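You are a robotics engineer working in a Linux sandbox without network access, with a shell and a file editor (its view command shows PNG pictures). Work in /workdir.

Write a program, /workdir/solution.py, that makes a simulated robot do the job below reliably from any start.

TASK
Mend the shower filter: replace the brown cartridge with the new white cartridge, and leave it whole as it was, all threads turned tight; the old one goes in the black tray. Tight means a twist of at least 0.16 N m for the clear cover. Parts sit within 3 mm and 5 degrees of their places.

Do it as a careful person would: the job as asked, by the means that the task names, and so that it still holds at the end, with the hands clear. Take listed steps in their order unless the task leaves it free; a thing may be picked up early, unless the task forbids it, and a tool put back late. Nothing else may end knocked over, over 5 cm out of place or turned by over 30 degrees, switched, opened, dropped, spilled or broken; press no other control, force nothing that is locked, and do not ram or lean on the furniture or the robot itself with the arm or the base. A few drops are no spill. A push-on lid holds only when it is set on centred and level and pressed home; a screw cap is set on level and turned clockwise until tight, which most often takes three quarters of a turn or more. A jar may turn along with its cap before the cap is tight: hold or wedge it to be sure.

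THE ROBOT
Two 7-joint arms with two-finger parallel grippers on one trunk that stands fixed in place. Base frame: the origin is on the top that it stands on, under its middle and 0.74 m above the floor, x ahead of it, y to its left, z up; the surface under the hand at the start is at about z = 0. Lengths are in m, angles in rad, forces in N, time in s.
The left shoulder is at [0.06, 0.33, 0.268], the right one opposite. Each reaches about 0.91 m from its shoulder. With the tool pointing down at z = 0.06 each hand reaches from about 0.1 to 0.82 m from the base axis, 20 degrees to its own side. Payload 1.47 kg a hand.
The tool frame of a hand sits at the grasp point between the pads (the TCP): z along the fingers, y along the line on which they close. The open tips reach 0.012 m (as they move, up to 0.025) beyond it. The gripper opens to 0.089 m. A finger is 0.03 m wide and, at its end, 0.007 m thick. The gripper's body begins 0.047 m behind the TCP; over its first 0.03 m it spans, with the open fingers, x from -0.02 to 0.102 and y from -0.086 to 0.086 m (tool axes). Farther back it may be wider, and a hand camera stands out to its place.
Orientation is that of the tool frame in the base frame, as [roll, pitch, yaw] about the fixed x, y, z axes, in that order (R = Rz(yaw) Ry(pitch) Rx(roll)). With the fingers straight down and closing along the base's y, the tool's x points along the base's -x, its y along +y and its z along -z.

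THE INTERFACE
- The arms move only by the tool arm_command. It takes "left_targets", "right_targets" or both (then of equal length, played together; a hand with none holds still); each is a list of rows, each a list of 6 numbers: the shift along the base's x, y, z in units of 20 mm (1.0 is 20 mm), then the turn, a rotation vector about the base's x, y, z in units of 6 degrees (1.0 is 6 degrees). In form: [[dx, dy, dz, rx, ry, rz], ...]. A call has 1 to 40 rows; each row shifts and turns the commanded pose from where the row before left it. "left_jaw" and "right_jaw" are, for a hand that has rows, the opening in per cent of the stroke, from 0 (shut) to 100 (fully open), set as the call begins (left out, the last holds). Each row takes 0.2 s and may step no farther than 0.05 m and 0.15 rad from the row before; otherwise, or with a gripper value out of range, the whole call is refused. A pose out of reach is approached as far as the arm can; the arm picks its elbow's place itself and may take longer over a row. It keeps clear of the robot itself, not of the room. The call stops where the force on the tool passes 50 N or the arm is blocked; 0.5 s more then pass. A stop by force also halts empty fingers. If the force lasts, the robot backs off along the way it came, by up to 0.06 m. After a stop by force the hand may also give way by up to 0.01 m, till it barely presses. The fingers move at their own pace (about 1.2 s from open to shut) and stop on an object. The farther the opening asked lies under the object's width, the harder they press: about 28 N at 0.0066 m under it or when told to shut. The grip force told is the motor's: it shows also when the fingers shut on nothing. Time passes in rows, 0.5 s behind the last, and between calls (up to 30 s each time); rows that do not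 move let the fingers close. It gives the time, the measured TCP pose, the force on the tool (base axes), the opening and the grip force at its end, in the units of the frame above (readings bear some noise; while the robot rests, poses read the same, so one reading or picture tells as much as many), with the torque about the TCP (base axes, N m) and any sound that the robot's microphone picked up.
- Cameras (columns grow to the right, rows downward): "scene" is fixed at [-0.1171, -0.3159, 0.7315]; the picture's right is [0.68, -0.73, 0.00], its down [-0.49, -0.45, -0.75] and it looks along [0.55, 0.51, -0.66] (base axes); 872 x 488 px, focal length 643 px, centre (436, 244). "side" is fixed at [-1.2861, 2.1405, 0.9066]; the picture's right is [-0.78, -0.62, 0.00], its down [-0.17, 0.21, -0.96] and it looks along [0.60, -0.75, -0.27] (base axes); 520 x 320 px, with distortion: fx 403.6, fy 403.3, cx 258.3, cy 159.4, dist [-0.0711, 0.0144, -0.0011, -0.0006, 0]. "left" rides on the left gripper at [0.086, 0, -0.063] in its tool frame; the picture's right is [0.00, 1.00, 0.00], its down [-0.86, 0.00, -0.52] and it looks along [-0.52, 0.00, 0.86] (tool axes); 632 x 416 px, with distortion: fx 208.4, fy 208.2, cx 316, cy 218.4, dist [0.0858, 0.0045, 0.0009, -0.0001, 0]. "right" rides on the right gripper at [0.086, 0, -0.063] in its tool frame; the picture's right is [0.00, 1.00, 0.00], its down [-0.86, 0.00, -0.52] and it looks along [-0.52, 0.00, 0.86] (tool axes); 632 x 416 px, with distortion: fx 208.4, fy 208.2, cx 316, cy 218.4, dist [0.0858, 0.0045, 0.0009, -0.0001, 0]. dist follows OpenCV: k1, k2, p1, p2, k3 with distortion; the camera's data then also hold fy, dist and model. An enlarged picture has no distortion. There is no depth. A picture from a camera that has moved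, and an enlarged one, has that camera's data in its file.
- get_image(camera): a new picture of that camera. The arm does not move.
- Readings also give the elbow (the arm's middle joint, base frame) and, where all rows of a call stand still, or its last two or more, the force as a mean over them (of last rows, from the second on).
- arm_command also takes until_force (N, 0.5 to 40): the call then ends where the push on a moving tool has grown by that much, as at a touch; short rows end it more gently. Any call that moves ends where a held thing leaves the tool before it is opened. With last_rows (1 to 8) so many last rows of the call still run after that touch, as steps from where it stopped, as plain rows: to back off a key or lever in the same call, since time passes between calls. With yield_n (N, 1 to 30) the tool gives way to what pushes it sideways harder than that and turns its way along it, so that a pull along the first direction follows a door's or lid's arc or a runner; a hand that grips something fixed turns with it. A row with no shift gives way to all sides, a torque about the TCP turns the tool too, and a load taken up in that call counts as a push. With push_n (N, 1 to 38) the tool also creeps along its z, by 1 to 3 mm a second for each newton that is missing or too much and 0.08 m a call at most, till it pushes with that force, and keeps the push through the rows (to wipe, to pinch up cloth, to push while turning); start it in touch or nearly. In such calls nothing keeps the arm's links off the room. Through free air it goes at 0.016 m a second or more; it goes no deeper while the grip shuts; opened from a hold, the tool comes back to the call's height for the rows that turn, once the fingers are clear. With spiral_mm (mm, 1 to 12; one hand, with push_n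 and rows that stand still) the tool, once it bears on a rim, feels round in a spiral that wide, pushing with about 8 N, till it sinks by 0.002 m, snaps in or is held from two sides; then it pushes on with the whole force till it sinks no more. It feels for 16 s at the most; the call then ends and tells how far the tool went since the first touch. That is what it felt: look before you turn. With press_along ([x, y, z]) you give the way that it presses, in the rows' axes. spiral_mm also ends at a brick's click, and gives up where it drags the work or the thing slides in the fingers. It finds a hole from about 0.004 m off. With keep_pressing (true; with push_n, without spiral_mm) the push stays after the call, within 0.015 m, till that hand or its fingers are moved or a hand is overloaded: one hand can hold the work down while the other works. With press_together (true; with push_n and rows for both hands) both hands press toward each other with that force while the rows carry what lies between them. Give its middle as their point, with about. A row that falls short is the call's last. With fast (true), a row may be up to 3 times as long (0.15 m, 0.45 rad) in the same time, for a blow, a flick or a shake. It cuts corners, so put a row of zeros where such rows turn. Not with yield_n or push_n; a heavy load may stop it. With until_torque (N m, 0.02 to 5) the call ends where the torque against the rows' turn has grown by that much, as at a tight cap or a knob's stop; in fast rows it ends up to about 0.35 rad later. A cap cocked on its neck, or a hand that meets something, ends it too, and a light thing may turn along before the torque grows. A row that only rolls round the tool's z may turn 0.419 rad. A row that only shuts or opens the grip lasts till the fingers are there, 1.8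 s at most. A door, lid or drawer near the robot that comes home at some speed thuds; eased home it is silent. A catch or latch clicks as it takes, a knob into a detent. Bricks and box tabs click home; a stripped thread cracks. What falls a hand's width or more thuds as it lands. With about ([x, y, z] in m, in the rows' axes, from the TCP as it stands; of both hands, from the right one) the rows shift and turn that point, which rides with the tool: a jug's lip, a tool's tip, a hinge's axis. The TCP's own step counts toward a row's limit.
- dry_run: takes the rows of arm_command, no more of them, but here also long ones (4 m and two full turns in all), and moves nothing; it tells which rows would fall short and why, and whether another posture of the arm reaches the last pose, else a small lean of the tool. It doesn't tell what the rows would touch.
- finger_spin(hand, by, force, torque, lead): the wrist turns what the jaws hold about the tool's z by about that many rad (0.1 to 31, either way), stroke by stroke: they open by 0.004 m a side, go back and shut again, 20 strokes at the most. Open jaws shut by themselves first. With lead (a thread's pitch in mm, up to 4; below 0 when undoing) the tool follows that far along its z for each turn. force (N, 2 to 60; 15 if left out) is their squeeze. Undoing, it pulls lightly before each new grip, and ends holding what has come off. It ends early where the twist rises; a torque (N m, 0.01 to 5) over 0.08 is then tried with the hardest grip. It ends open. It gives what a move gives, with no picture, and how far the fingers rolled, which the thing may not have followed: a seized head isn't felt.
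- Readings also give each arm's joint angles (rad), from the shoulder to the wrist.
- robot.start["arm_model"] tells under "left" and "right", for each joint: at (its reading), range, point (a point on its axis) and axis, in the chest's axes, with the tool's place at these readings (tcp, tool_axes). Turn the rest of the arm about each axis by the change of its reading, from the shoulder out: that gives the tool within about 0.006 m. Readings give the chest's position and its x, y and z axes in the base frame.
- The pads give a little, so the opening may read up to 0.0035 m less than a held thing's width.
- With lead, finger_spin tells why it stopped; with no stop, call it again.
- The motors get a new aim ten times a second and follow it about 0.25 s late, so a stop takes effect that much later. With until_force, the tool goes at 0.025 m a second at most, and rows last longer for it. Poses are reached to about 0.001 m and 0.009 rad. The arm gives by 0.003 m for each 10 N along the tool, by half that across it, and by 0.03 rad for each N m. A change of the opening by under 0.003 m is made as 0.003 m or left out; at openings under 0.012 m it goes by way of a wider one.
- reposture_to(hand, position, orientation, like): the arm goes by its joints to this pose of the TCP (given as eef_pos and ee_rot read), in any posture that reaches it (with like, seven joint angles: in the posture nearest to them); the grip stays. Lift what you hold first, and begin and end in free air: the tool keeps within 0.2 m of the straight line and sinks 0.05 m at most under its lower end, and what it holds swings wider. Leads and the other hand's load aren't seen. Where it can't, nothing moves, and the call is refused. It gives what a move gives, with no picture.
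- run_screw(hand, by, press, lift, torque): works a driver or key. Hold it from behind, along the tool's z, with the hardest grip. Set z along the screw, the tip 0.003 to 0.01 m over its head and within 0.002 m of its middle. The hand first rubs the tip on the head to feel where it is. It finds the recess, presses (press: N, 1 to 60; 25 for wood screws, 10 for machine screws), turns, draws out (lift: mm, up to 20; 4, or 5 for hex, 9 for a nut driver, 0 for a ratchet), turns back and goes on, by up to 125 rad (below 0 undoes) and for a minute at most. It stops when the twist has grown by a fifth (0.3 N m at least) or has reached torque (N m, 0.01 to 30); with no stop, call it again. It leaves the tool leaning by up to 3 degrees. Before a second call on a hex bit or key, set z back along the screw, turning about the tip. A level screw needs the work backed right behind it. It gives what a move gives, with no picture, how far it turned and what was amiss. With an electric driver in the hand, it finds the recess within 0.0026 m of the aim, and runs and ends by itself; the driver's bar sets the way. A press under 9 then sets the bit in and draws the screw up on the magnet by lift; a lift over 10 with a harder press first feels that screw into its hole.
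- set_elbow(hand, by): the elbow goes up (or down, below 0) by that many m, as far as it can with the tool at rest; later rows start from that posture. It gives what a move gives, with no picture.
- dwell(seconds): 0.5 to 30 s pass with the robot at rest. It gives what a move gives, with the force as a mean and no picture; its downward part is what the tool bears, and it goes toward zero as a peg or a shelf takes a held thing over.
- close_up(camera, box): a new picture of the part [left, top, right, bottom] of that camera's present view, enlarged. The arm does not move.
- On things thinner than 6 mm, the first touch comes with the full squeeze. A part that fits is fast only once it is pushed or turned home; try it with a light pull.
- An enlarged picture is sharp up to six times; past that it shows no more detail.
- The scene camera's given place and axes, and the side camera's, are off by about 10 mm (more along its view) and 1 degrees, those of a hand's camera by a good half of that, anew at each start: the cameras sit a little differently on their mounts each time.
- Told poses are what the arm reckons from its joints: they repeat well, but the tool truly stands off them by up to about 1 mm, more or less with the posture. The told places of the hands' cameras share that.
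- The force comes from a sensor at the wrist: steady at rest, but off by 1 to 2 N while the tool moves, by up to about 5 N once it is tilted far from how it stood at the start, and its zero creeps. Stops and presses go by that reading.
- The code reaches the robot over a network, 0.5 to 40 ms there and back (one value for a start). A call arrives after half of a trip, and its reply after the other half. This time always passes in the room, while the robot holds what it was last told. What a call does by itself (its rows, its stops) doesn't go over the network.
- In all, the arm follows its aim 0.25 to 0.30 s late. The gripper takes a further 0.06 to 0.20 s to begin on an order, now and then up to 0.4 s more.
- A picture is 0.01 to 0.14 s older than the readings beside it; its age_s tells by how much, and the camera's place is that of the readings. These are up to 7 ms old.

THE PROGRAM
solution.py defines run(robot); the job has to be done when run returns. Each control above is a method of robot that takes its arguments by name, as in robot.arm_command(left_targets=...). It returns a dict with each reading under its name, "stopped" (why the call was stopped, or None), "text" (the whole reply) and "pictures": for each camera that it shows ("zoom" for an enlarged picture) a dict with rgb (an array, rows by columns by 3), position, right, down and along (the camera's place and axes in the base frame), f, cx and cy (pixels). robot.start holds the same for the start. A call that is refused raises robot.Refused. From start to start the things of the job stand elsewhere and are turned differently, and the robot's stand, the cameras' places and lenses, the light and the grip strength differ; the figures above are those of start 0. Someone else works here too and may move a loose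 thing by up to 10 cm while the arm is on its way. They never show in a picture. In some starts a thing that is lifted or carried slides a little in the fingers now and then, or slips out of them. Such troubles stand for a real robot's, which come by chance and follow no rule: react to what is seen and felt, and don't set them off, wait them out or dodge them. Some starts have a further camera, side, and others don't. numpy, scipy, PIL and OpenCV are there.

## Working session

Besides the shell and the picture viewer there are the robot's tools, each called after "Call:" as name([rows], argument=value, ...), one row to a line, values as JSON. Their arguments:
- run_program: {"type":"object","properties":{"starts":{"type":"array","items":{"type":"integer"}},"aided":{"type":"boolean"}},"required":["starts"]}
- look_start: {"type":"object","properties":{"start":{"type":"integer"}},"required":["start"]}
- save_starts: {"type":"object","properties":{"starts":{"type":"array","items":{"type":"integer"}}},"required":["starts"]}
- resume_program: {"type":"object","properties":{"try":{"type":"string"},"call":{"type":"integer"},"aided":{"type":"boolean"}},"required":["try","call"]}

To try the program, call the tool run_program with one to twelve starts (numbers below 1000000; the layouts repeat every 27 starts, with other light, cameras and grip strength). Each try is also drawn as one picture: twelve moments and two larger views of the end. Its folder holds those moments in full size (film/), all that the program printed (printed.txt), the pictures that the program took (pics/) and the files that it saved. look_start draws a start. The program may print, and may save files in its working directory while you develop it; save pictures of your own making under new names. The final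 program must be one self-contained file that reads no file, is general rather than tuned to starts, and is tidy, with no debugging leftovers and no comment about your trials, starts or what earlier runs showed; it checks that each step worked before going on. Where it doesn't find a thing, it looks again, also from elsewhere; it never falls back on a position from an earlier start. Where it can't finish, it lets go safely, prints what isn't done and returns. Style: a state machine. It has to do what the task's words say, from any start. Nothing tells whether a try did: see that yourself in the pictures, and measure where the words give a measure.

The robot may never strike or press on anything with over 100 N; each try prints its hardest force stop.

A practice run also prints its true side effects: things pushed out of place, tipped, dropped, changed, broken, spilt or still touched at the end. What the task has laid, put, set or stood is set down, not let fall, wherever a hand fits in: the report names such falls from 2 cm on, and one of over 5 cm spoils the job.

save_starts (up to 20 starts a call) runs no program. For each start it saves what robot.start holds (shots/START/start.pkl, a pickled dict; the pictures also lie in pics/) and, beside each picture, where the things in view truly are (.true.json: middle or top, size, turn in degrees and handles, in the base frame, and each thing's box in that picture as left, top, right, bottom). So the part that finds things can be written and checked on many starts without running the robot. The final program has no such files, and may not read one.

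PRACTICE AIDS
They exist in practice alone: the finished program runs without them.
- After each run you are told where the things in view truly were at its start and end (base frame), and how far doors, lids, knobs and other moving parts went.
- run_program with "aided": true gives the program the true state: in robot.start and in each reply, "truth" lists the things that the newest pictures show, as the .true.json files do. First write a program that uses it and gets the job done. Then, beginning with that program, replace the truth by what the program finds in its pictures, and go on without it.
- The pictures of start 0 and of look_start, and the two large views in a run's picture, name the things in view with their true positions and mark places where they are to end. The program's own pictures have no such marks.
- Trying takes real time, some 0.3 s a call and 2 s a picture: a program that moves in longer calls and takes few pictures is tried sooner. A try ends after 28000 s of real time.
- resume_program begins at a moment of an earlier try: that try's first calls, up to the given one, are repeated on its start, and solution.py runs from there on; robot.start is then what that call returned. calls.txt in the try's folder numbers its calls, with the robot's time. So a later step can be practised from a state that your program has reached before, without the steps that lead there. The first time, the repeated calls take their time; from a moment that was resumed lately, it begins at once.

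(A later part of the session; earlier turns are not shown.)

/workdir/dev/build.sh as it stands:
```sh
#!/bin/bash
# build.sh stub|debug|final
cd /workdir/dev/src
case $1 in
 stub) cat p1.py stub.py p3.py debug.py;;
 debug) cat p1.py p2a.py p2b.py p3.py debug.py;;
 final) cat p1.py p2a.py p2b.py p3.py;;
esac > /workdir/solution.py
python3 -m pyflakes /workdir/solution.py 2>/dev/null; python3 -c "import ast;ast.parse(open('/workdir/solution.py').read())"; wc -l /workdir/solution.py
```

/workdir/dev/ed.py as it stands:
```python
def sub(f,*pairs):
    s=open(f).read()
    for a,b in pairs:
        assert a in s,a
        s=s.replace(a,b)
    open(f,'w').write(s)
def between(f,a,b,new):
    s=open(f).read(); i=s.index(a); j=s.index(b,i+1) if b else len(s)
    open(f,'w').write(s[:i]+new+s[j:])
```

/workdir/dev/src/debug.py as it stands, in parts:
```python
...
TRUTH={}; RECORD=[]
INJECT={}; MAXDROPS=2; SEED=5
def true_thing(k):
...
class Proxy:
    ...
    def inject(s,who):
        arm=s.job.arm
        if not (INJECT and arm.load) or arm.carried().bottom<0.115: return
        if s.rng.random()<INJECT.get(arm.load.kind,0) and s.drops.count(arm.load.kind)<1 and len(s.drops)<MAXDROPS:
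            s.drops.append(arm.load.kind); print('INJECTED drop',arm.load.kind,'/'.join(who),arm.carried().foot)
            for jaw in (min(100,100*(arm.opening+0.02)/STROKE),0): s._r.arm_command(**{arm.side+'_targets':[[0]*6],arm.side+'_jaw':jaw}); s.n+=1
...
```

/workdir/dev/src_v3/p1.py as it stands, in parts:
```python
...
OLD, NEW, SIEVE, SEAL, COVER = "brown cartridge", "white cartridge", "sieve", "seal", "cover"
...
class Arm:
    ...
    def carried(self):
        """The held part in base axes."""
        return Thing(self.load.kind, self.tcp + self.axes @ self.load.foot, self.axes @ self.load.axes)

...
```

Call:
run_program(starts=[2707,5403,5405,5406,5409,5410,5411,5414,5415,5416,5417,5418], aided=true)

```text
start 2707: the program ran to its end; ended at 639 s after 424 calls; force stops 0; side effects: none; picture: runs/049_start2707/film.png
truly, at the start (base frame, m): shower filter body middle [0.297, 0.176, 0.024], turned -47.0 degrees; white cartridge middle [0.284, 0.332, 0.054], turned -94.0 degrees; steel sieve middle [0.297, 0.176, 0.087], turned -47.0 degrees; clear cover middle [0.297, 0.176, 0.078], turned -47.0 degrees; brown cartridge middle [0.297, 0.176, 0.061], turned -47.0 degrees; black tray top [0.281, -0.075, 0.005], turned -99.0 degrees; spares tray middle [0.317, 0.375, 0.008], turned -94.0 degrees; shower filter leaflet middle [0.598, 0.169, 0.133], turned -83.0 degrees; black tray middle [0.281, -0.075, 0.011], turned -99.0 degrees
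truly, at the end (base frame, m): shower filter body middle [0.304, 0.18, 0.024], turned -95.0 degrees; white cartridge middle [0.304, 0.18, 0.061], turned 156.0 degrees; steel sieve middle [0.304, 0.18, 0.087], turned 157.0 degrees; red seal middle [0.304, 0.18, 0.097], turned 94.0 degrees; clear cover middle [0.304, 0.18, 0.078], turned 55.0 degrees; brown cartridge middle [0.283, -0.078, 0.054], turned 155.0 degrees; black tray top [0.281, -0.075, 0.005], turned -99.0 degrees; spares tray middle [0.317, 0.375, 0.008], turned -94.0 degrees; toy boat middle [0.25, 0.7, 0.018], turned -20.0 degrees
Done: the cartridge is replaced and the cover tightened with at least 0.18 N m.
SUMMARY calls 424 pictures 84 setbacks {} cpu 53

start 5403: the program ran to its end; ended at 724 s after 487 calls; force stops 0; side effects: none; picture: runs/049_start5403/film.png
truly, at the start (base frame, m): shower filter body middle [0.223, 0.12, 0.024], turned -95.0 degrees; white cartridge middle [0.234, 0.266, 0.054], turned -94.0 degrees; steel sieve middle [0.223, 0.12, 0.087], turned -95.0 degrees; red seal middle [0.223, 0.12, 0.097], turned -95.0 degrees; clear cover middle [0.223, 0.12, 0.078], turned -95.0 degrees; brown cartridge middle [0.223, 0.12, 0.061], turned -95.0 degrees; shower filter leaflet middle [0.552, 0.143, 0.133], turned -101.0 degrees; spares tray middle [0.267, 0.309, 0.008], turned -94.0 degrees; black tray middle [0.257, -0.085, 0.011], turned -95.0 degrees
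truly, at the end (base frame, m): shower filter body middle [0.225, 0.109, 0.024], turned -80.0 degrees; white cartridge middle [0.225, 0.109, 0.061], turned -139.0 degrees; steel sieve middle [0.224, 0.109, 0.087], turned 32.0 degrees; red seal middle [0.224, 0.109, 0.097], turned 71.0 degrees; clear cover middle [0.225, 0.109, 0.078], turned 49.0 degrees; brown cartridge middle [0.26, -0.086, 0.054], turned 107.0 degrees; black tray top [0.257, -0.085, 0.005], turned -95.0 degrees; spares tray middle [0.267, 0.309, 0.008], turned -94.0 degrees; toy boat middle [0.2, 0.65, 0.018], turned -20.0 degrees
pick: the left hand has no proper grip on the sieve
pick: the sieve slipped from the fingers
Done: the cartridge is replaced and the cover tightened with at least 0.21 N m.
SUMMARY calls 487 pictures 131 setbacks {('PICK', 'sieve'): 2} cpu 70

start 5405: the program ran to its end; ended at 627 s after 423 calls; force stops 0; side effects: none; picture: runs/049_start5405/film.png
truly, at the start (base frame, m): shower filter body middle [0.2, 0.045, 0.024], turned -119.0 degrees; white cartridge middle [0.29, 0.189, 0.054], turned -84.0 degrees; steel sieve middle [0.2, 0.045, 0.087], turned -119.0 degrees; red seal middle [0.2, 0.045, 0.097], turned -119.0 degrees; clear cover middle [0.2, 0.045, 0.078], turned -119.0 degrees; brown cartridge middle [0.2, 0.045, 0.061], turned -119.0 degrees; black tray top [0.305, -0.107, 0.005], turned -89.0 degrees; spares tray middle [0.315, 0.237, 0.008], turned -84.0 degrees; shower filter leaflet middle [0.595, 0.005, 0.133], turned -83.0 degrees; black tray middle [0.305, -0.107, 0.011], turned -89.0 degrees
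truly, at the end (base frame, m): shower filter body middle [0.207, 0.032, 0.024], turned -69.0 degrees; white cartridge middle [0.207, 0.032, 0.061], turned -132.0 degrees; steel sieve middle [0.207, 0.032, 0.087], turned 52.0 degrees; red seal middle [0.207, 0.032, 0.097], turned -100.0 degrees; clear cover middle [0.207, 0.032, 0.078], turned -84.0 degrees; brown cartridge middle [0.307, -0.108, 0.054], turned 89.0 degrees; black tray top [0.305, -0.107, 0.005], turned -89.0 degrees; toy boat middle [0.25, 0.6, 0.018], turned -20.0 degrees; spares tray middle [0.315, 0.237, 0.008], turned -84.0 degrees
Done: the cartridge is replaced and the cover tightened with at least 0.26 N m.
SUMMARY calls 423 pictures 91 setbacks {} cpu 56

start 5406: the program ran to its end; ended at 651 s after 431 calls; force stops 0; side effects: none; picture: runs/049_start5406/film.png
truly, at the start (base frame, m): shower filter body middle [0.31, 0.095, 0.024], turned -74.0 degrees; white cartridge middle [0.243, 0.267, 0.054], turned -86.0 degrees; steel sieve middle [0.31, 0.095, 0.087], turned -74.0 degrees; red seal middle [0.31, 0.095, 0.097], turned -74.0 degrees; clear cover middle [0.31, 0.095, 0.078], turned -74.0 degrees; brown cartridge middle [0.31, 0.095, 0.061], turned -74.0 degrees; black tray top [0.26, -0.075, 0.005], turned -62.0 degrees; shower filter leaflet middle [0.538, 0.122, 0.133], turned -85.0 degrees; black tray middle [0.26, -0.075, 0.011], turned -62.0 degrees; spares tray middle [0.27, 0.314, 0.008], turned -86.0 degrees
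truly, at the end (base frame, m): shower filter body middle [0.319, 0.083, 0.024], turned -80.0 degrees; white cartridge middle [0.319, 0.082, 0.061], turned -149.0 degrees; steel sieve middle [0.318, 0.083, 0.087], turned 149.0 degrees; red seal middle [0.318, 0.082, 0.097], turned -91.0 degrees; clear cover middle [0.319, 0.083, 0.078], turned 31.0 degrees; brown cartridge middle [0.258, -0.072, 0.054], turned 143.0 degrees; black tray top [0.26, -0.075, 0.005], turned -62.0 degrees; spares tray middle [0.27, 0.314, 0.008], turned -86.0 degrees; toy boat middle [0.2, 0.65, 0.018], turned -20.0 degrees
Done: the cartridge is replaced and the cover tightened with at least 0.21 N m.
SUMMARY calls 431 pictures 84 setbacks {} cpu 54

start 5409: the program ran to its end; ended at 652 s after 433 calls; force stops 0; side effects: none; picture: runs/049_start5409/film.png
truly, at the start (base frame, m): shower filter body middle [0.202, 0.124, 0.024], turned -124.0 degrees; white cartridge middle [0.292, 0.332, 0.054], turned -94.0 degrees; steel sieve middle [0.202, 0.123, 0.087], turned -124.0 degrees; red seal middle [0.202, 0.123, 0.097], turned -124.0 degrees; clear cover middle [0.202, 0.123, 0.078], turned -124.0 degrees; brown cartridge middle [0.202, 0.123, 0.061], turned -124.0 degrees; black tray top [0.301, -0.06, 0.005], turned -109.0 degrees; black tray middle [0.301, -0.06, 0.011], turned -109.0 degrees; shower filter leaflet middle [0.57, 0.201, 0.133], turned -88.0 degrees; spares tray middle [0.324, 0.375, 0.008], turned -94.0 degrees; toy boat middle [0.25, 0.7, 0.018], turned -20.0 degrees
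truly, at the end (base frame, m): shower filter body middle [0.207, 0.113, 0.024], turned -120.0 degrees; white cartridge middle [0.207, 0.113, 0.061], turned 172.0 degrees; steel sieve middle [0.207, 0.113, 0.087], turned -49.0 degrees; red seal middle [0.207, 0.113, 0.097], turned 43.0 degrees; clear cover middle [0.207, 0.113, 0.078], turned -13.0 degrees; brown cartridge middle [0.299, -0.059, 0.054], turned 67.0 degrees; black tray top [0.301, -0.06, 0.005], turned -109.0 degrees; spares tray middle [0.324, 0.375, 0.008], turned -94.0 degrees; toy boat middle [0.25, 0.7, 0.018], turned -20.0 degrees
Done: the cartridge is replaced and the cover tightened with at least 0.22 N m.
SUMMARY calls 433 pictures 87 setbacks {} cpu 55

start 5410: the program ran to its end; ended at 758 s after 533 calls; force stops 0; side effects: none; picture: runs/049_start5410/film.png
truly, at the start (base frame, m): shower filter body middle [0.523, 0.03, 0.024], turned 107.0 degrees; white cartridge middle [0.467, -0.136, 0.054], turned 84.0 degrees; steel sieve middle [0.523, 0.03, 0.087], turned 107.0 degrees; red seal middle [0.523, 0.03, 0.097], turned 107.0 degrees; clear cover middle [0.523, 0.03, 0.078], turned 107.0 degrees; brown cartridge middle [0.523, 0.03, 0.061], turned 107.0 degrees; black tray top [0.508, 0.252, 0.005], turned 65.0 degrees; spares tray middle [0.432, -0.177, 0.008], turned 84.0 degrees; black tray middle [0.508, 0.252, 0.011], turned 65.0 degrees; shower filter leaflet middle [0.185, 0.022, 0.133], turned 89.0 degrees; toy boat middle [0.5, -0.5, 0.018], turned 160.0 degrees
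truly, at the end (base frame, m): shower filter body middle [0.528, 0.036, 0.024], turned 125.0 degrees; white cartridge middle [0.527, 0.036, 0.061], turned 86.0 degrees; steel sieve middle [0.528, 0.035, 0.087], turned 114.0 degrees; red seal middle [0.528, 0.035, 0.097], turned 168.0 degrees; clear cover middle [0.528, 0.036, 0.078], turned 129.0 degrees; brown cartridge middle [0.505, 0.249, 0.054], turned -93.0 degrees; black tray top [0.508, 0.252, 0.005], turned 65.0 degrees; toy boat middle [0.5, -0.5, 0.018], turned 160.0 degrees; folding card middle [0.163, -0.74, 0.132], turned 90.0 degrees
pick: the right hand has no proper grip on the cover
Done: the cartridge is replaced and the cover tightened with at least 0.24 N m.
SUMMARY calls 533 pictures 105 setbacks {('PICK', 'cover'): 1} cpu 63

start 5411: the program ran to its end; ended at 640 s after 415 calls; force stops 0; side effects: none; picture: runs/049_start5411/film.png
truly, at the start (base frame, m): shower filter body middle [0.3, 0.172, 0.024], turned -38.0 degrees; white cartridge middle [0.285, 0.331, 0.054], turned -89.0 degrees; steel sieve middle [0.3, 0.172, 0.087], turned -38.0 degrees; red seal middle [0.3, 0.172, 0.097], turned -38.0 degrees; clear cover middle [0.3, 0.172, 0.078], turned -38.0 degrees; brown cartridge middle [0.3, 0.172, 0.061], turned -38.0 degrees; black tray top [0.33, -0.074, 0.005], turned -108.0 degrees; spares tray middle [0.314, 0.376, 0.008], turned -89.0 degrees; shower filter leaflet middle [0.582, 0.179, 0.133], turned -85.0 degrees; black tray middle [0.33, -0.074, 0.011], turned -108.0 degrees; toy boat middle [0.25, 0.7, 0.018], turned -20.0 degrees
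truly, at the end (base frame, m): shower filter body middle [0.304, 0.171, 0.024], turned -46.0 degrees; white cartridge middle [0.304, 0.171, 0.061], turned -146.0 degrees; steel sieve middle [0.304, 0.171, 0.087], turned -106.0 degrees; red seal middle [0.304, 0.17, 0.097], turned -52.0 degrees; clear cover middle [0.304, 0.171, 0.078], turned 114.0 degrees; brown cartridge middle [0.334, -0.074, 0.054], turned 165.0 degrees; black tray top [0.33, -0.074, 0.005], turned -108.0 degrees; spares tray middle [0.314, 0.376, 0.008], turned -89.0 degrees; toy boat middle [0.25, 0.7, 0.018], turned -20.0 degrees
Done: the cartridge is replaced and the cover tightened with at least 0.25 N m.
SUMMARY calls 415 pictures 89 setbacks {} cpu 54

start 5414: the program ran to its end; ended at 659 s after 445 calls; force stops 0; side effects: none; picture: runs/049_start5414/film.png
truly, at the start (base frame, m): shower filter body middle [0.255, 0.062, 0.024], turned -133.0 degrees; white cartridge middle [0.297, 0.216, 0.054], turned -82.0 degrees; steel sieve middle [0.255, 0.062, 0.087], turned -133.0 degrees; red seal middle [0.255, 0.062, 0.097], turned -133.0 degrees; clear cover middle [0.255, 0.062, 0.078], turned -133.0 degrees; brown cartridge middle [0.255, 0.062, 0.061], turned -133.0 degrees; black tray top [0.259, -0.103, 0.005], turned -84.0 degrees; spares tray middle [0.32, 0.265, 0.008], turned -82.0 degrees; shower filter leaflet middle [0.586, 0.109, 0.133], turned -83.0 degrees; black tray middle [0.259, -0.103, 0.011], turned -84.0 degrees; toy boat middle [0.25, 0.6, 0.018], turned -20.0 degrees
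truly, at the end (base frame, m): shower filter body middle [0.262, 0.055, 0.024], turned -175.0 degrees; white cartridge middle [0.261, 0.055, 0.061], turned 179.0 degrees; steel sieve middle [0.261, 0.055, 0.087], turned 145.0 degrees; red seal middle [0.261, 0.055, 0.097], turned -29.0 degrees; clear cover middle [0.262, 0.055, 0.078], turned -69.0 degrees; brown cartridge middle [0.259, -0.104, 0.054], turned 39.0 degrees; black tray top [0.259, -0.103, 0.005], turned -84.0 degrees; toy boat middle [0.25, 0.6, 0.018], turned -20.0 degrees; spares tray middle [0.32, 0.265, 0.008], turned -82.0 degrees
Done: the cartridge is replaced and the cover tightened with at least 0.25 N m.
SUMMARY calls 445 pictures 89 setbacks {} cpu 55

start 5415: the program ran to its end; ended at 670 s after 440 calls; force stops 0; side effects: none; picture: runs/049_start5415/film.png
truly, at the start (base frame, m): shower filter body middle [0.222, 0.146, 0.024], turned -88.0 degrees; white cartridge middle [0.299, 0.306, 0.054], turned -83.0 degrees; steel sieve middle [0.222, 0.146, 0.087], turned -88.0 degrees; clear cover middle [0.222, 0.146, 0.078], turned -88.0 degrees; brown cartridge middle [0.222, 0.146, 0.061], turned -88.0 degrees; black tray top [0.234, -0.048, 0.005], turned -117.0 degrees; shower filter leaflet middle [0.577, 0.069, 0.133], turned -91.0 degrees; spares tray middle [0.323, 0.355, 0.008], turned -83.0 degrees; black tray middle [0.234, -0.048, 0.011], turned -117.0 degrees; toy boat middle [0.25, 0.7, 0.018], turned -20.0 degrees
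truly, at the end (base frame, m): shower filter body middle [0.233, 0.136, 0.024], turned -71.0 degrees; white cartridge middle [0.234, 0.135, 0.061], turned -163.0 degrees; steel sieve middle [0.234, 0.135, 0.087], turned -114.0 degrees; red seal middle [0.234, 0.135, 0.097], turned 127.0 degrees; clear cover middle [0.233, 0.136, 0.078], turned 62.0 degrees; brown cartridge middle [0.236, -0.052, 0.054], turned 113.0 degrees; black tray top [0.234, -0.048, 0.005], turned -117.0 degrees; spares tray middle [0.323, 0.355, 0.008], turned -83.0 degrees; toy boat middle [0.25, 0.7, 0.018], turned -20.0 degrees
pick: the left hand has no proper grip on the sieve
Done: the cartridge is replaced and the cover tightened with at least 0.23 N m.
SUMMARY calls 440 pictures 90 setbacks {('PICK', 'sieve'): 1} cpu 54

start 5416: the program ran to its end; ended at 640 s after 441 calls; force stops 0; side effects: none; picture: runs/049_start5416/film.png
truly, at the start (base frame, m): shower filter body middle [0.202, 0.121, 0.024], turned -53.0 degrees; white cartridge middle [0.28, 0.287, 0.054], turned -98.0 degrees; steel sieve middle [0.202, 0.121, 0.087], turned -53.0 degrees; red seal middle [0.202, 0.121, 0.097], turned -53.0 degrees; clear cover middle [0.202, 0.121, 0.078], turned -53.0 degrees; brown cartridge middle [0.202, 0.121, 0.061], turned -53.0 degrees; black tray top [0.332, -0.076, 0.005], turned -79.0 degrees; black tray middle [0.332, -0.076, 0.011], turned -79.0 degrees; shower filter leaflet middle [0.591, 0.237, 0.133], turned -95.0 degrees; spares tray middle [0.316, 0.327, 0.008], turned -98.0 degrees; toy boat middle [0.25, 0.7, 0.018], turned -20.0 degrees
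truly, at the end (base frame, m): shower filter body middle [0.203, 0.113, 0.024], turned -45.0 degrees; white cartridge middle [0.204, 0.113, 0.061], turned -175.0 degrees; steel sieve middle [0.204, 0.113, 0.087], turned -74.0 degrees; red seal middle [0.204, 0.113, 0.097], turned -105.0 degrees; clear cover middle [0.203, 0.113, 0.078], turned -6.0 degrees; brown cartridge middle [0.333, -0.077, 0.054], turned 128.0 degrees; black tray top [0.332, -0.076, 0.005], turned -79.0 degrees; spares tray middle [0.316, 0.327, 0.008], turned -98.0 degrees; toy boat middle [0.25, 0.7, 0.018], turned -20.0 degrees
park: the seal slipped from the fingers
Done: the cartridge is replaced and the cover tightened with at least 0.21 N m.
SUMMARY calls 441 pictures 110 setbacks {('PARK', 'seal'): 1} cpu 66

start 5417: the program ran to its end; ended at 657 s after 430 calls; force stops 0; side effects: none; picture: runs/049_start5417/film.png
truly, at the start (base frame, m): shower filter body middle [0.392, 0.151, 0.024], turned -93.0 degrees; white cartridge middle [0.288, 0.283, 0.054], turned -92.0 degrees; steel sieve middle [0.392, 0.151, 0.087], turned -93.0 degrees; red seal middle [0.392, 0.151, 0.097], turned -93.0 degrees; clear cover middle [0.392, 0.151, 0.078], turned -93.0 degrees; brown cartridge middle [0.392, 0.151, 0.061], turned -93.0 degrees; black tray top [0.303, -0.057, 0.005], turned -78.0 degrees; shower filter leaflet middle [0.584, 0.151, 0.133], turned -80.0 degrees; spares tray middle [0.319, 0.327, 0.008], turned -92.0 degrees; black tray middle [0.303, -0.057, 0.011], turned -78.0 degrees; toy boat middle [0.25, 0.7, 0.018], turned -20.0 degrees
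truly, at the end (base frame, m): shower filter body middle [0.396, 0.147, 0.024], turned -95.0 degrees; white cartridge middle [0.396, 0.147, 0.061], turned -145.0 degrees; steel sieve middle [0.397, 0.146, 0.087], turned -130.0 degrees; red seal middle [0.397, 0.147, 0.097], turned 153.0 degrees; clear cover middle [0.396, 0.147, 0.078], turned 37.0 degrees; brown cartridge middle [0.303, -0.059, 0.054], turned 134.0 degrees; black tray top [0.303, -0.057, 0.005], turned -78.0 degrees; spares tray middle [0.319, 0.327, 0.008], turned -92.0 degrees; toy boat middle [0.25, 0.7, 0.018], turned -20.0 degrees
Done: the cartridge is replaced and the cover tightened with at least 0.22 N m.
SUMMARY calls 430 pictures 85 setbacks {} cpu 55

start 5418: the program ran to its end; ended at 646 s after 430 calls; force stops 0; side effects: none; picture: runs/049_start5418/film.png
truly, at the start (base frame, m): shower filter body middle [0.288, 0.112, 0.024], turned -66.0 degrees; white cartridge middle [0.302, 0.333, 0.054], turned -91.0 degrees; steel sieve middle [0.288, 0.112, 0.087], turned -66.0 degrees; red seal middle [0.288, 0.112, 0.097], turned -66.0 degrees; clear cover middle [0.288, 0.112, 0.078], turned -66.0 degrees; brown cartridge middle [0.288, 0.112, 0.061], turned -66.0 degrees; black tray top [0.331, -0.066, 0.005], turned -72.0 degrees; shower filter leaflet middle [0.576, 0.057, 0.133], turned -91.0 degrees; spares tray middle [0.332, 0.378, 0.008], turned -91.0 degrees; black tray middle [0.331, -0.066, 0.011], turned -72.0 degrees
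truly, at the end (base frame, m): shower filter body middle [0.293, 0.105, 0.024], turned -74.0 degrees; white cartridge middle [0.293, 0.104, 0.061], turned 169.0 degrees; steel sieve middle [0.293, 0.105, 0.087], turned -132.0 degrees; red seal middle [0.293, 0.104, 0.097], turned -123.0 degrees; clear cover middle [0.293, 0.105, 0.078], turned 58.0 degrees; brown cartridge middle [0.327, -0.061, 0.054], turned -136.0 degrees; black tray top [0.331, -0.066, 0.005], turned -72.0 degrees; spares tray middle [0.332, 0.378, 0.008], turned -91.0 degrees; toy boat middle [0.25, 0.7, 0.018], turned -20.0 degrees
  REFUSED reposture_to it found no way there; nothing moved [1.0975347303151377, -0.6259011375586476, 0.39488626548596545, 2.0437419665709426, -0.0940984729495471, -0.5146675923525982, 0.8351969746457857]
Done: the cartridge is replaced and the cover tightened with at least 0.24 N m.
SUMMARY calls 429 pictures 84 setbacks {} cpu 57
```

```bash
cd /workdir/dev; sed -i 's/^INJECT={}; MAXDROPS=2; SEED=5/INJECT={OLD:.3,NEW:.3,SIEVE:.1,SEAL:.1,COVER:.3}; MAXDROPS=2; SEED=6/' src/debug.py; grep -n "^INJECT" src/debug.py; ./build.sh debug
```

```text
8:INJECT={OLD:.3,NEW:.3,SIEVE:.1,SEAL:.1,COVER:.3}; MAXDROPS=2; SEED=6
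2048 /workdir/solution.py
```

Call:
run_program(starts=[5400,5401,5402,5404,5407,5408,5412,5413,5419,5420,5421,5422], aided=true)

```text
start 5400: the program ran to its end; ended at 700 s after 496 calls; force stops 0; side effects: none; picture: runs/050_start5400/film.png
truly, at the start (base frame, m): shower filter body middle [0.373, 0.172, 0.024], turned -86.0 degrees; white cartridge middle [0.29, 0.33, 0.054], turned -84.0 degrees; steel sieve middle [0.373, 0.172, 0.087], turned -86.0 degrees; red seal middle [0.373, 0.172, 0.097], turned -86.0 degrees; clear cover middle [0.373, 0.172, 0.078], turned -86.0 degrees; brown cartridge middle [0.373, 0.172, 0.061], turned -86.0 degrees; black tray top [0.348, -0.063, 0.005], turned -57.0 degrees; black tray middle [0.348, -0.063, 0.011], turned -57.0 degrees; spares tray middle [0.316, 0.377, 0.008], turned -84.0 degrees; shower filter leaflet middle [0.598, 0.224, 0.133], turned -89.0 degrees
truly, at the end (base frame, m): shower filter body middle [0.38, 0.167, 0.024], turned -40.0 degrees; white cartridge middle [0.38, 0.167, 0.061], turned -126.0 degrees; steel sieve middle [0.38, 0.167, 0.087], turned -155.0 degrees; red seal middle [0.381, 0.167, 0.097], turned 75.0 degrees; clear cover middle [0.38, 0.167, 0.078], turned 67.0 degrees; brown cartridge middle [0.346, -0.059, 0.054], turned 160.0 degrees; black tray top [0.348, -0.063, 0.005], turned -57.0 degrees; spares tray middle [0.316, 0.377, 0.008], turned -84.0 degrees; toy boat middle [0.25, 0.7, 0.018], turned -20.0 degrees
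INJECTED drop sieve park/set_down/settle/glide [ 0.5222 -0.0591  0.1498]
park: the sieve slipped from the fingers
INJECTED drop seal fit/approach/travel/swing [0.2211 0.0075 0.1508]
fit: the seal slipped from the fingers
Done: the cartridge is replaced and the cover tightened with at least 0.23 N m.
SUMMARY calls 496 pictures 145 setbacks {('PARK', 'sieve'): 1, ('FIT', 'seal'): 1} cpu 85

start 5401: the program ran to its end; ended at 917 s after 649 calls; force stops 0; side effects: none; picture: runs/050_start5401/film.png
truly, at the start (base frame, m): shower filter body middle [0.551, -0.084, 0.024], turned 95.0 degrees; white cartridge middle [0.465, -0.217, 0.054], turned 91.0 degrees; steel sieve middle [0.551, -0.084, 0.087], turned 95.0 degrees; red seal middle [0.551, -0.084, 0.097], turned 95.0 degrees; clear cover middle [0.551, -0.084, 0.078], turned 95.0 degrees; brown cartridge middle [0.551, -0.084, 0.061], turned 95.0 degrees; black tray top [0.458, 0.118, 0.005], turned 50.0 degrees; shower filter leaflet middle [0.188, 0.018, 0.133], turned 91.0 degrees; black tray middle [0.458, 0.118, 0.011], turned 50.0 degrees; spares tray middle [0.436, -0.263, 0.008], turned 91.0 degrees
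truly, at the end (base frame, m): shower filter body middle [0.554, -0.086, 0.024], turned 50.0 degrees; white cartridge middle [0.553, -0.086, 0.061], turned 89.0 degrees; steel sieve middle [0.554, -0.086, 0.087], turned -21.0 degrees; red seal middle [0.554, -0.086, 0.097], turned 172.0 degrees; clear cover middle [0.554, -0.086, 0.078], turned -161.0 degrees; brown cartridge middle [0.458, 0.115, 0.025], turned 30.0 degrees; black tray top [0.458, 0.118, 0.005], turned 50.0 degrees; toy boat middle [0.5, -0.6, 0.018], turned 160.0 degrees; spares tray middle [0.436, -0.263, 0.008], turned 91.0 degrees
INJECTED drop cover unscrew/lift/rise/glide [ 0.5544 -0.0825  0.1153]
unscrew: the cover slipped from the fingers
INJECTED drop brown cartridge pull/withdraw/stand_by/look_from/travel/swing [ 0.5493 -0.0867  0.1491]
discard: the brown cartridge slipped from the fingers
Done: the cartridge is replaced and the cover tightened with at least 0.22 N m.
SUMMARY calls 649 pictures 223 setbacks {('UNSCREW', 'cover'): 1, ('DISCARD', 'brown cartridge'): 1} cpu 181

start 5402: the program ran to its end; ended at 948 s after 818 calls; force stops 0; side effects: none; picture: runs/050_start5402/film.png
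truly, at the start (base frame, m): shower filter body middle [0.346, 0.134, 0.024], turned -95.0 degrees; white cartridge middle [0.241, 0.279, 0.054], turned -90.0 degrees; steel sieve middle [0.346, 0.134, 0.087], turned -95.0 degrees; clear cover middle [0.346, 0.134, 0.078], turned -95.0 degrees; brown cartridge middle [0.346, 0.134, 0.061], turned -95.0 degrees; black tray top [0.212, -0.059, 0.005], turned -76.0 degrees; shower filter leaflet middle [0.537, 0.023, 0.133], turned -85.0 degrees; spares tray middle [0.271, 0.324, 0.008], turned -90.0 degrees; black tray middle [0.212, -0.059, 0.011], turned -76.0 degrees
truly, at the end (base frame, m): shower filter body middle [0.351, 0.132, 0.024], turned -68.0 degrees; white cartridge middle [0.351, 0.132, 0.061], turned 82.0 degrees; steel sieve middle [0.351, 0.132, 0.087], turned -53.0 degrees; red seal middle [0.352, 0.131, 0.097], turned -33.0 degrees; clear cover middle [0.351, 0.132, 0.078], turned 57.0 degrees; brown cartridge middle [0.217, -0.059, 0.054], turned 168.0 degrees; black tray top [0.212, -0.059, 0.005], turned -76.0 degrees; spares tray middle [0.271, 0.324, 0.008], turned -90.0 degrees; toy boat middle [0.2, 0.65, 0.018], turned -20.0 degrees
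INJECTED drop seal pull/withdraw/glide [0.3537 0.1325 0.1596]
park: the seal slipped from the fingers
pick: the seal brings the filter along
pick: the seal brings the filter along
  REFUSED reposture_to it found no way there; nothing moved [0.5797115493423561, -0.8843193221388643, 0.3111916130572626, 2.495959234419298, -1.4110108636733916, 1.0388482398762886, 1.3344796179087222]
INJECTED drop brown cartridge pull/withdraw/stand_by/look_from/travel/swing/swing [0.3515 0.1292 0.1496]
discard: the brown cartridge slipped from the fingers
Done: the cartridge is replaced and the cover tightened with at least 0.21 N m.
SUMMARY calls 817 pictures 376 setbacks {('PARK', 'seal'): 1, ('PICK', 'seal'): 2, ('DISCARD', 'brown cartridge'): 1} cpu 163

start 5404: the program ran to its end; ended at 778 s after 562 calls; force stops 0; side effects: none; picture: runs/050_start5404/film.png
truly, at the start (base frame, m): shower filter body middle [0.296, 0.112, 0.024], turned -69.0 degrees; white cartridge middle [0.246, 0.266, 0.054], turned -87.0 degrees; steel sieve middle [0.296, 0.112, 0.087], turned -69.0 degrees; red seal middle [0.296, 0.112, 0.097], turned -69.0 degrees; clear cover middle [0.296, 0.112, 0.078], turned -69.0 degrees; brown cartridge middle [0.296, 0.112, 0.061], turned -69.0 degrees; black tray top [0.231, -0.105, 0.005], turned -77.0 degrees; shower filter leaflet middle [0.548, 0.14, 0.133], turned -100.0 degrees; spares tray middle [0.274, 0.312, 0.008], turned -87.0 degrees; black tray middle [0.231, -0.105, 0.011], turned -77.0 degrees
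truly, at the end (base frame, m): shower filter body middle [0.301, 0.108, 0.024], turned -68.0 degrees; white cartridge middle [0.301, 0.108, 0.061], turned -146.0 degrees; steel sieve middle [0.301, 0.108, 0.087], turned 22.0 degrees; red seal middle [0.301, 0.108, 0.097], turned -5.0 degrees; clear cover middle [0.301, 0.108, 0.078], turned 43.0 degrees; brown cartridge middle [0.231, -0.107, 0.054], turned 150.0 degrees; black tray top [0.231, -0.105, 0.005], turned -77.0 degrees; spares tray middle [0.274, 0.312, 0.008], turned -87.0 degrees; toy boat middle [0.2, 0.65, 0.018], turned -20.0 degrees
INJECTED drop cover park/set_down/feel/glide [0.1808 0.0849 0.1502]
park: the cover slipped from the fingers
INJECTED drop seal pull/withdraw/glide [0.2996 0.1083 0.1509]
park: the seal slipped from the fingers
Done: the cartridge is replaced and the cover tightened with at least 0.23 N m.
SUMMARY calls 562 pictures 203 setbacks {('PARK', 'cover'): 1, ('PARK', 'seal'): 1} cpu 134

start 5407: the program ran to its end; ended at 744 s after 571 calls; force stops 0; side effects: none; picture: runs/050_start5407/film.png
truly, at the start (base frame, m): shower filter body middle [0.297, 0.176, 0.024], turned -47.0 degrees; white cartridge middle [0.284, 0.332, 0.054], turned -94.0 degrees; steel sieve middle [0.297, 0.176, 0.087], turned -47.0 degrees; red seal middle [0.297, 0.176, 0.097], turned -47.0 degrees; clear cover middle [0.297, 0.176, 0.078], turned -47.0 degrees; brown cartridge middle [0.297, 0.176, 0.061], turned -47.0 degrees; black tray top [0.281, -0.075, 0.005], turned -99.0 degrees; shower filter leaflet middle [0.598, 0.169, 0.133], turned -83.0 degrees; black tray middle [0.281, -0.075, 0.011], turned -99.0 degrees; spares tray middle [0.317, 0.375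, 0.008], turned -94.0 degrees; toy boat middle [0.25, 0.7, 0.018], turned -20.0 degrees
truly, at the end (base frame, m): shower filter body middle [0.304, 0.174, 0.024], turned -12.0 degrees; white cartridge middle [0.304, 0.174, 0.061], turned -164.0 degrees; steel sieve middle [0.303, 0.174, 0.087], turned -44.0 degrees; red seal middle [0.304, 0.174, 0.097], turned -39.0 degrees; clear cover middle [0.304, 0.174, 0.078], turned 78.0 degrees; brown cartridge middle [0.273, -0.076, 0.054], turned -161.0 degrees; black tray top [0.281, -0.075, 0.005], turned -99.0 degrees; spares tray middle [0.317, 0.375, 0.008], turned -94.0 degrees; toy boat middle [0.25, 0.7, 0.018], turned -20.0 degrees
INJECTED drop cover park/set_down/settle/glide [0.2044 0.0673 0.1503]
park: the cover slipped from the fingers
INJECTED drop seal pull/withdraw/stand_by/look_from/travel/swing [0.3029 0.175  0.1493]
park: the seal slipped from the fingers
Done: the cartridge is replaced and the cover tightened with at least 0.23 N m.
SUMMARY calls 571 pictures 219 setbacks {('PARK', 'cover'): 1, ('PARK', 'seal'): 1} cpu 124

start 5408: the program ran to its end; ended at 866 s after 685 calls; force stops 0; side effects: none; picture: runs/050_start5408/film.png
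truly, at the start (base frame, m): shower filter body middle [0.381, 0.186, 0.024], turned -139.0 degrees; white cartridge middle [0.287, 0.337, 0.054], turned -95.0 degrees; steel sieve middle [0.381, 0.186, 0.087], turned -139.0 degrees; clear cover middle [0.381, 0.186, 0.078], turned -139.0 degrees; brown cartridge middle [0.381, 0.186, 0.061], turned -139.0 degrees; black tray top [0.28, -0.059, 0.005], turned -107.0 degrees; shower filter leaflet middle [0.593, 0.181, 0.133], turned -101.0 degrees; spares tray middle [0.321, 0.379, 0.008], turned -95.0 degrees; black tray middle [0.28, -0.059, 0.011], turned -107.0 degrees; toy boat middle [0.25, 0.7, 0.018], turned -20.0 degrees
truly, at the end (base frame, m): shower filter body middle [0.388, 0.185, 0.024], turned -108.0 degrees; white cartridge middle [0.387, 0.185, 0.061], turned 72.0 degrees; steel sieve middle [0.388, 0.185, 0.087], turned 117.0 degrees; red seal middle [0.388, 0.185, 0.097], turned -86.0 degrees; clear cover middle [0.388, 0.185, 0.078], turned 171.0 degrees; brown cartridge middle [0.282, -0.06, 0.054], turned 111.0 degrees; black tray top [0.28, -0.059, 0.005], turned -107.0 degrees; spares tray middle [0.321, 0.379, 0.008], turned -95.0 degrees; toy boat middle [0.25, 0.7, 0.018], turned -20.0 degrees
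INJECTED drop cover park/set_down/settle/glide [0.4913 0.3511 0.1505]
park: the cover slipped from the fingers
INJECTED drop seal park/travel/swing [0.3909 0.1839 0.1509]
park: the seal slipped from the fingers
pick: the seal brings the filter along
Done: the cartridge is replaced and the cover tightened with at least 0.26 N m.
SUMMARY calls 685 pictures 277 setbacks {('PARK', 'cover'): 1, ('PARK', 'seal'): 1, ('PICK', 'seal'): 1} cpu 157

start 5412: the program ran to its end; ended at 862 s after 639 calls; force stops 0; side effects: none; picture: runs/050_start5412/film.png
truly, at the start (base frame, m): shower filter body middle [0.413, 0.141, 0.024], turned -94.0 degrees; white cartridge middle [0.29, 0.309, 0.054], turned -89.0 degrees; steel sieve middle [0.413, 0.141, 0.087], turned -94.0 degrees; red seal middle [0.413, 0.141, 0.097], turned -94.0 degrees; clear cover middle [0.413, 0.141, 0.078], turned -94.0 degrees; brown cartridge middle [0.413, 0.141, 0.061], turned -94.0 degrees; black tray top [0.346, -0.064, 0.005], turned -63.0 degrees; shower filter leaflet middle [0.583, 0.084, 0.133], turned -86.0 degrees; black tray middle [0.346, -0.064, 0.011], turned -63.0 degrees; spares tray middle [0.319, 0.355, 0.008], turned -89.0 degrees
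truly, at the end (base frame, m): shower filter body middle [0.422, 0.14, 0.024], turned -148.0 degrees; white cartridge middle [0.422, 0.139, 0.061], turned -58.0 degrees; steel sieve middle [0.422, 0.139, 0.087], turned 33.0 degrees; red seal middle [0.422, 0.139, 0.097], turned 147.0 degrees; clear cover middle [0.422, 0.14, 0.078], turned -124.0 degrees; brown cartridge middle [0.346, -0.067, 0.054], turned 62.0 degrees; black tray top [0.346, -0.064, 0.005], turned -63.0 degrees; spares tray middle [0.319, 0.355, 0.008], turned -89.0 degrees; toy boat middle [0.25, 0.7, 0.018], turned -20.0 degrees
INJECTED drop cover park/travel/swing [0.423  0.1382 0.1492]
park: the cover slipped from the fingers
INJECTED drop brown cartridge pull/withdraw/glide [0.4234 0.1402 0.1504]
discard: the brown cartridge slipped from the fingers
Done: the cartridge is replaced and the cover tightened with at least 0.20 N m.
SUMMARY calls 639 pictures 219 setbacks {('PARK', 'cover'): 1, ('DISCARD', 'brown cartridge'): 1} cpu 153

start 5413: the program ran to its end; ended at 860 s after 622 calls; force stops 0; side effects: none; picture: runs/050_start5413/film.png
truly, at the start (base frame, m): shower filter body middle [0.396, 0.09, 0.024], turned -64.0 degrees; white cartridge middle [0.3, 0.225, 0.054], turned -90.0 degrees; steel sieve middle [0.396, 0.09, 0.087], turned -64.0 degrees; red seal middle [0.396, 0.09, 0.097], turned -64.0 degrees; clear cover middle [0.396, 0.09, 0.078], turned -64.0 degrees; brown cartridge middle [0.396, 0.09, 0.061], turned -64.0 degrees; black tray top [0.309, -0.078, 0.005], turned -109.0 degrees; black tray middle [0.309, -0.078, 0.011], turned -109.0 degrees; spares tray middle [0.33, 0.27, 0.008], turned -90.0 degrees; shower filter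 leaflet middle [0.589, 0.076, 0.133], turned -90.0 degrees
truly, at the end (base frame, m): shower filter body middle [0.401, 0.085, 0.024], turned -105.0 degrees; white cartridge middle [0.4, 0.085, 0.061], turned 180.0 degrees; steel sieve middle [0.4, 0.084, 0.087], turned -104.0 degrees; red seal middle [0.4, 0.084, 0.097], turned -159.0 degrees; clear cover middle [0.401, 0.085, 0.078], turned -64.0 degrees; brown cartridge middle [0.313, -0.08, 0.054], turned -100.0 degrees; black tray top [0.309, -0.078, 0.005], turned -109.0 degrees; toy boat middle [0.25, 0.6, 0.018], turned -20.0 degrees; spares tray middle [0.33, 0.27, 0.008], turned -90.0 degrees
INJECTED drop cover park/set_down/settle/glide [ 0.4    -0.1699  0.1494]
park: the cover slipped from the fingers
INJECTED drop seal pull/withdraw/glide [0.4015 0.0847 0.1514]
park: the seal slipped from the fingers
Done: the cartridge is replaced and the cover tightened with at least 0.24 N m.
SUMMARY calls 622 pictures 213 setbacks {('PARK', 'cover'): 1, ('PARK', 'seal'): 1} cpu 144

start 5419: the program ran to its end; ended at 845 s after 604 calls; force stops 0; side effects: none; picture: runs/050_start5419/film.png
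truly, at the start (base frame, m): shower filter body middle [0.325, 0.125, 0.024], turned -71.0 degrees; white cartridge middle [0.289, 0.284, 0.054], turned -92.0 degrees; steel sieve middle [0.325, 0.125, 0.087], turned -71.0 degrees; red seal middle [0.325, 0.125, 0.097], turned -71.0 degrees; clear cover middle [0.325, 0.125, 0.078], turned -71.0 degrees; brown cartridge middle [0.325, 0.125, 0.061], turned -71.0 degrees; black tray top [0.343, -0.061, 0.005], turned -78.0 degrees; black tray middle [0.343, -0.061, 0.011], turned -78.0 degrees; spares tray middle [0.321, 0.327, 0.008], turned -92.0 degrees; shower filter leaflet middle [0.599, 0.217, 0.133], turned -79.0 degrees
truly, at the end (base frame, m): shower filter body middle [0.326, 0.119, 0.024], turned -115.0 degrees; white cartridge middle [0.327, 0.119, 0.061], turned -159.0 degrees; steel sieve middle [0.327, 0.118, 0.087], turned -87.0 degrees; red seal middle [0.327, 0.118, 0.097], turned -179.0 degrees; clear cover middle [0.326, 0.119, 0.078], turned -131.0 degrees; brown cartridge middle [0.346, -0.064, 0.054], turned 9.0 degrees; black tray top [0.343, -0.061, 0.005], turned -78.0 degrees; spares tray middle [0.321, 0.327, 0.008], turned -92.0 degrees; toy boat middle [0.25, 0.7, 0.018], turned -20.0 degrees
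INJECTED drop cover park/travel/swing [0.3305 0.122  0.1497]
park: the cover slipped from the fingers
INJECTED drop brown cartridge pull/withdraw/glide [0.329  0.1211 0.149 ]
discard: the brown cartridge slipped from the fingers
pick: the left hand has no proper grip on the seal
Done: the cartridge is replaced and the cover tightened with at least 0.23 N m.
SUMMARY calls 604 pictures 215 setbacks {('PARK', 'cover'): 1, ('DISCARD', 'brown cartridge'): 1, ('PICK', 'seal'): 1} cpu 149

start 5420: the program ran to its end; ended at 1199 s after 831 calls; force stops 0; side effects: none; picture: runs/050_start5420/film.png
truly, at the start (base frame, m): shower filter body middle [0.404, 0.112, 0.024], turned -82.0 degrees; white cartridge middle [0.288, 0.306, 0.054], turned -87.0 degrees; steel sieve middle [0.404, 0.112, 0.087], turned -82.0 degrees; clear cover middle [0.404, 0.112, 0.078], turned -82.0 degrees; brown cartridge middle [0.404, 0.112, 0.061], turned -82.0 degrees; black tray top [0.297, -0.062, 0.005], turned -98.0 degrees; black tray middle [0.297, -0.062, 0.011], turned -98.0 degrees; spares tray middle [0.316, 0.352, 0.008], turned -87.0 degrees; shower filter leaflet middle [0.587, 0.226, 0.133], turned -85.0 degrees
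truly, at the end (base frame, m): shower filter body middle [0.415, 0.109, 0.024], turned -88.0 degrees; white cartridge middle [0.415, 0.11, 0.061], turned -135.0 degrees; steel sieve middle [0.415, 0.109, 0.087], turned -162.0 degrees; red seal middle [0.415, 0.109, 0.097], turned 137.0 degrees; clear cover middle [0.415, 0.109, 0.078], turned 81.0 degrees; brown cartridge middle [0.298, -0.066, 0.054], turned -137.0 degrees; black tray top [0.297, -0.062, 0.005], turned -98.0 degrees; spares tray middle [0.316, 0.352, 0.008], turned -87.0 degrees; toy boat middle [0.25, 0.7, 0.018], turned -20.0 degrees
INJECTED drop cover park/set_down/settle/glide [ 0.2756 -0.2118  0.1507]
park: the cover slipped from the fingers
  REFUSED reposture_to it found no way there; nothing moved [-0.6879186500180428, 0.5730866791922551, -1.5357736752437814, 1.4389517339644786, -0.2878149476663972, 2.957709843637881, 2.182383380609517]
  REFUSED reposture_to it found no way there; nothing moved [-0.11114632541470737, 0.004892692275070221, -0.9521671957343176, 1.7948827439972046, -0.3213916440575441, 2.42721045208336, 0.906894669729071]
INJECTED drop brown cartridge pull/withdraw/jaw/rest [0.409  0.1125 0.1504]
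discard: the brown cartridge slipped from the fingers
pick: the cover slipped from the fingers
pick: the cover slipped from the fingers
Done: the cartridge is replaced and the cover tightened with at least 0.28 N m.
SUMMARY calls 829 pictures 341 setbacks {('PARK', 'cover'): 1, ('DISCARD', 'brown cartridge'): 1, ('PICK', 'cover'): 2} cpu 283

start 5421: the program ran to its end; ended at 857 s after 606 calls; force stops 0; side effects: none; picture: runs/050_start5421/film.png
truly, at the start (base frame, m): shower filter body middle [0.267, 0.132, 0.024], turned -116.0 degrees; white cartridge middle [0.293, 0.311, 0.054], turned -88.0 degrees; steel sieve middle [0.267, 0.132, 0.087], turned -116.0 degrees; red seal middle [0.267, 0.132, 0.097], turned -116.0 degrees; clear cover middle [0.267, 0.132, 0.078], turned -116.0 degrees; brown cartridge middle [0.267, 0.132, 0.061], turned -116.0 degrees; black tray top [0.254, -0.065, 0.005], turned -75.0 degrees; spares tray middle [0.322, 0.356, 0.008], turned -88.0 degrees; shower filter leaflet middle [0.591, 0.22, 0.133], turned -98.0 degrees; black tray middle [0.254, -0.065, 0.011], turned -75.0 degrees; toy boat middle [0.25, 0.7, 0.018], turned -20.0 degrees
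truly, at the end (base frame, m): shower filter body middle [0.272, 0.125, 0.024], turned -124.0 degrees; white cartridge middle [0.272, 0.124, 0.061], turned -174.0 degrees; steel sieve middle [0.272, 0.125, 0.087], turned -162.0 degrees; red seal middle [0.273, 0.124, 0.097], turned -151.0 degrees; clear cover middle [0.272, 0.125, 0.078], turned -53.0 degrees; brown cartridge middle [0.255, -0.067, 0.054], turned -125.0 degrees; black tray top [0.255, -0.067, 0.005], turned -74.0 degrees; spares tray middle [0.322, 0.356, 0.008], turned -88.0 degrees; toy boat middle [0.25, 0.7, 0.018], turned -20.0 degrees
INJECTED drop cover park/set_down/settle/glide [0.1599 0.0248 0.1498]
park: the cover slipped from the fingers
INJECTED drop seal pull/withdraw/glide [0.2678 0.129  0.1496]
park: the seal slipped from the fingers
Done: the cartridge is replaced and the cover tightened with at least 0.27 N m.
SUMMARY calls 606 pictures 235 setbacks {('PARK', 'cover'): 1, ('PARK', 'seal'): 1} cpu 144

start 5422: the program ran to its end; ended at 892 s after 678 calls; force stops 0; side effects: none; picture: runs/050_start5422/film.png
truly, at the start (base frame, m): shower filter body middle [0.224, 0.105, 0.024], turned -124.0 degrees; white cartridge middle [0.247, 0.276, 0.054], turned -85.0 degrees; steel sieve middle [0.224, 0.105, 0.087], turned -124.0 degrees; red seal middle [0.224, 0.105, 0.097], turned -124.0 degrees; clear cover middle [0.224, 0.105, 0.078], turned -124.0 degrees; brown cartridge middle [0.224, 0.105, 0.061], turned -124.0 degrees; black tray top [0.21, -0.078, 0.005], turned -62.0 degrees; shower filter leaflet middle [0.554, 0.062, 0.133], turned -95.0 degrees; black tray middle [0.21, -0.078, 0.011], turned -62.0 degrees; spares tray middle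 [0.273, 0.324, 0.008], turned -85.0 degrees
truly, at the end (base frame, m): shower filter body middle [0.234, 0.099, 0.024], turned 177.0 degrees; white cartridge middle [0.234, 0.099, 0.061], turned -147.0 degrees; steel sieve middle [0.235, 0.099, 0.087], turned 168.0 degrees; red seal middle [0.235, 0.098, 0.097], turned 9.0 degrees; clear cover middle [0.234, 0.099, 0.078], turned -54.0 degrees; brown cartridge middle [0.212, -0.078, 0.054], turned 13.0 degrees; black tray top [0.21, -0.078, 0.005], turned -62.0 degrees; spares tray middle [0.273, 0.324, 0.008], turned -85.0 degrees; toy boat middle [0.2, 0.65, 0.018], turned -20.0 degrees
INJECTED drop cover park/travel/swing [0.2259 0.1028 0.1498]
park: the cover slipped from the fingers
INJECTED drop seal pull/withdraw/stand_by/look_from/travel/swing [0.225  0.1027 0.1501]
park: the seal slipped from the fingers
pick: the cover slipped from the fingers
Done: the cartridge is replaced and the cover tightened with at least 0.26 N m.
SUMMARY calls 678 pictures 277 setbacks {('PARK', 'cover'): 1, ('PARK', 'seal'): 1, ('PICK', 'cover'): 1} cpu 179
```

```bash
cd /workdir/dev; python3 - <<'E'
from ed import *
sub('src/debug.py',("INJECT={OLD:.3,NEW:.3,SIEVE:.1,SEAL:.1,COVER:.3}; MAXDROPS=2; SEED=6","INJECT={OLD:.3,NEW:.2,SIEVE:.12,SEAL:.12,COVER:.3}; MAXDROPS=2; SEED=7; LATE=True"),
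("        if not (INJECT and arm.load) or arm.carried().bottom<0.115: return\n","        if not (INJECT and arm.load) or arm.carried().bottom<(0.03 if LATE else 0.115) or LATE and not s.job.discarded: return\n"))
E
grep -n "LATE" src/debug.py | cut -c1-150; ./build.sh debug; grep -c "STATE draw" ../runs/050*/log.txt
```

```text
8:INJECT={OLD:.3,NEW:.2,SIEVE:.12,SEAL:.12,COVER:.3}; MAXDROPS=2; SEED=7; LATE=True
23:        if not (INJECT and arm.load) or arm.carried().bottom<(0.03 if LATE else 0.115) or LATE and not s.job.discarded: return
2048 /workdir/solution.py
../runs/050_start5400/log.txt:0
../runs/050_start5401/log.txt:0
../runs/050_start5402/log.txt:0
../runs/050_start5404/log.txt:0
../runs/050_start5407/log.txt:0
../runs/050_start5408/log.txt:0
../runs/050_start5412/log.txt:0
../runs/050_start5413/log.txt:0
../runs/050_start5419/log.txt:0
../runs/050_start5420/log.txt:0
../runs/050_start5421/log.txt:0
../runs/050_start5422/log.txt:0
```

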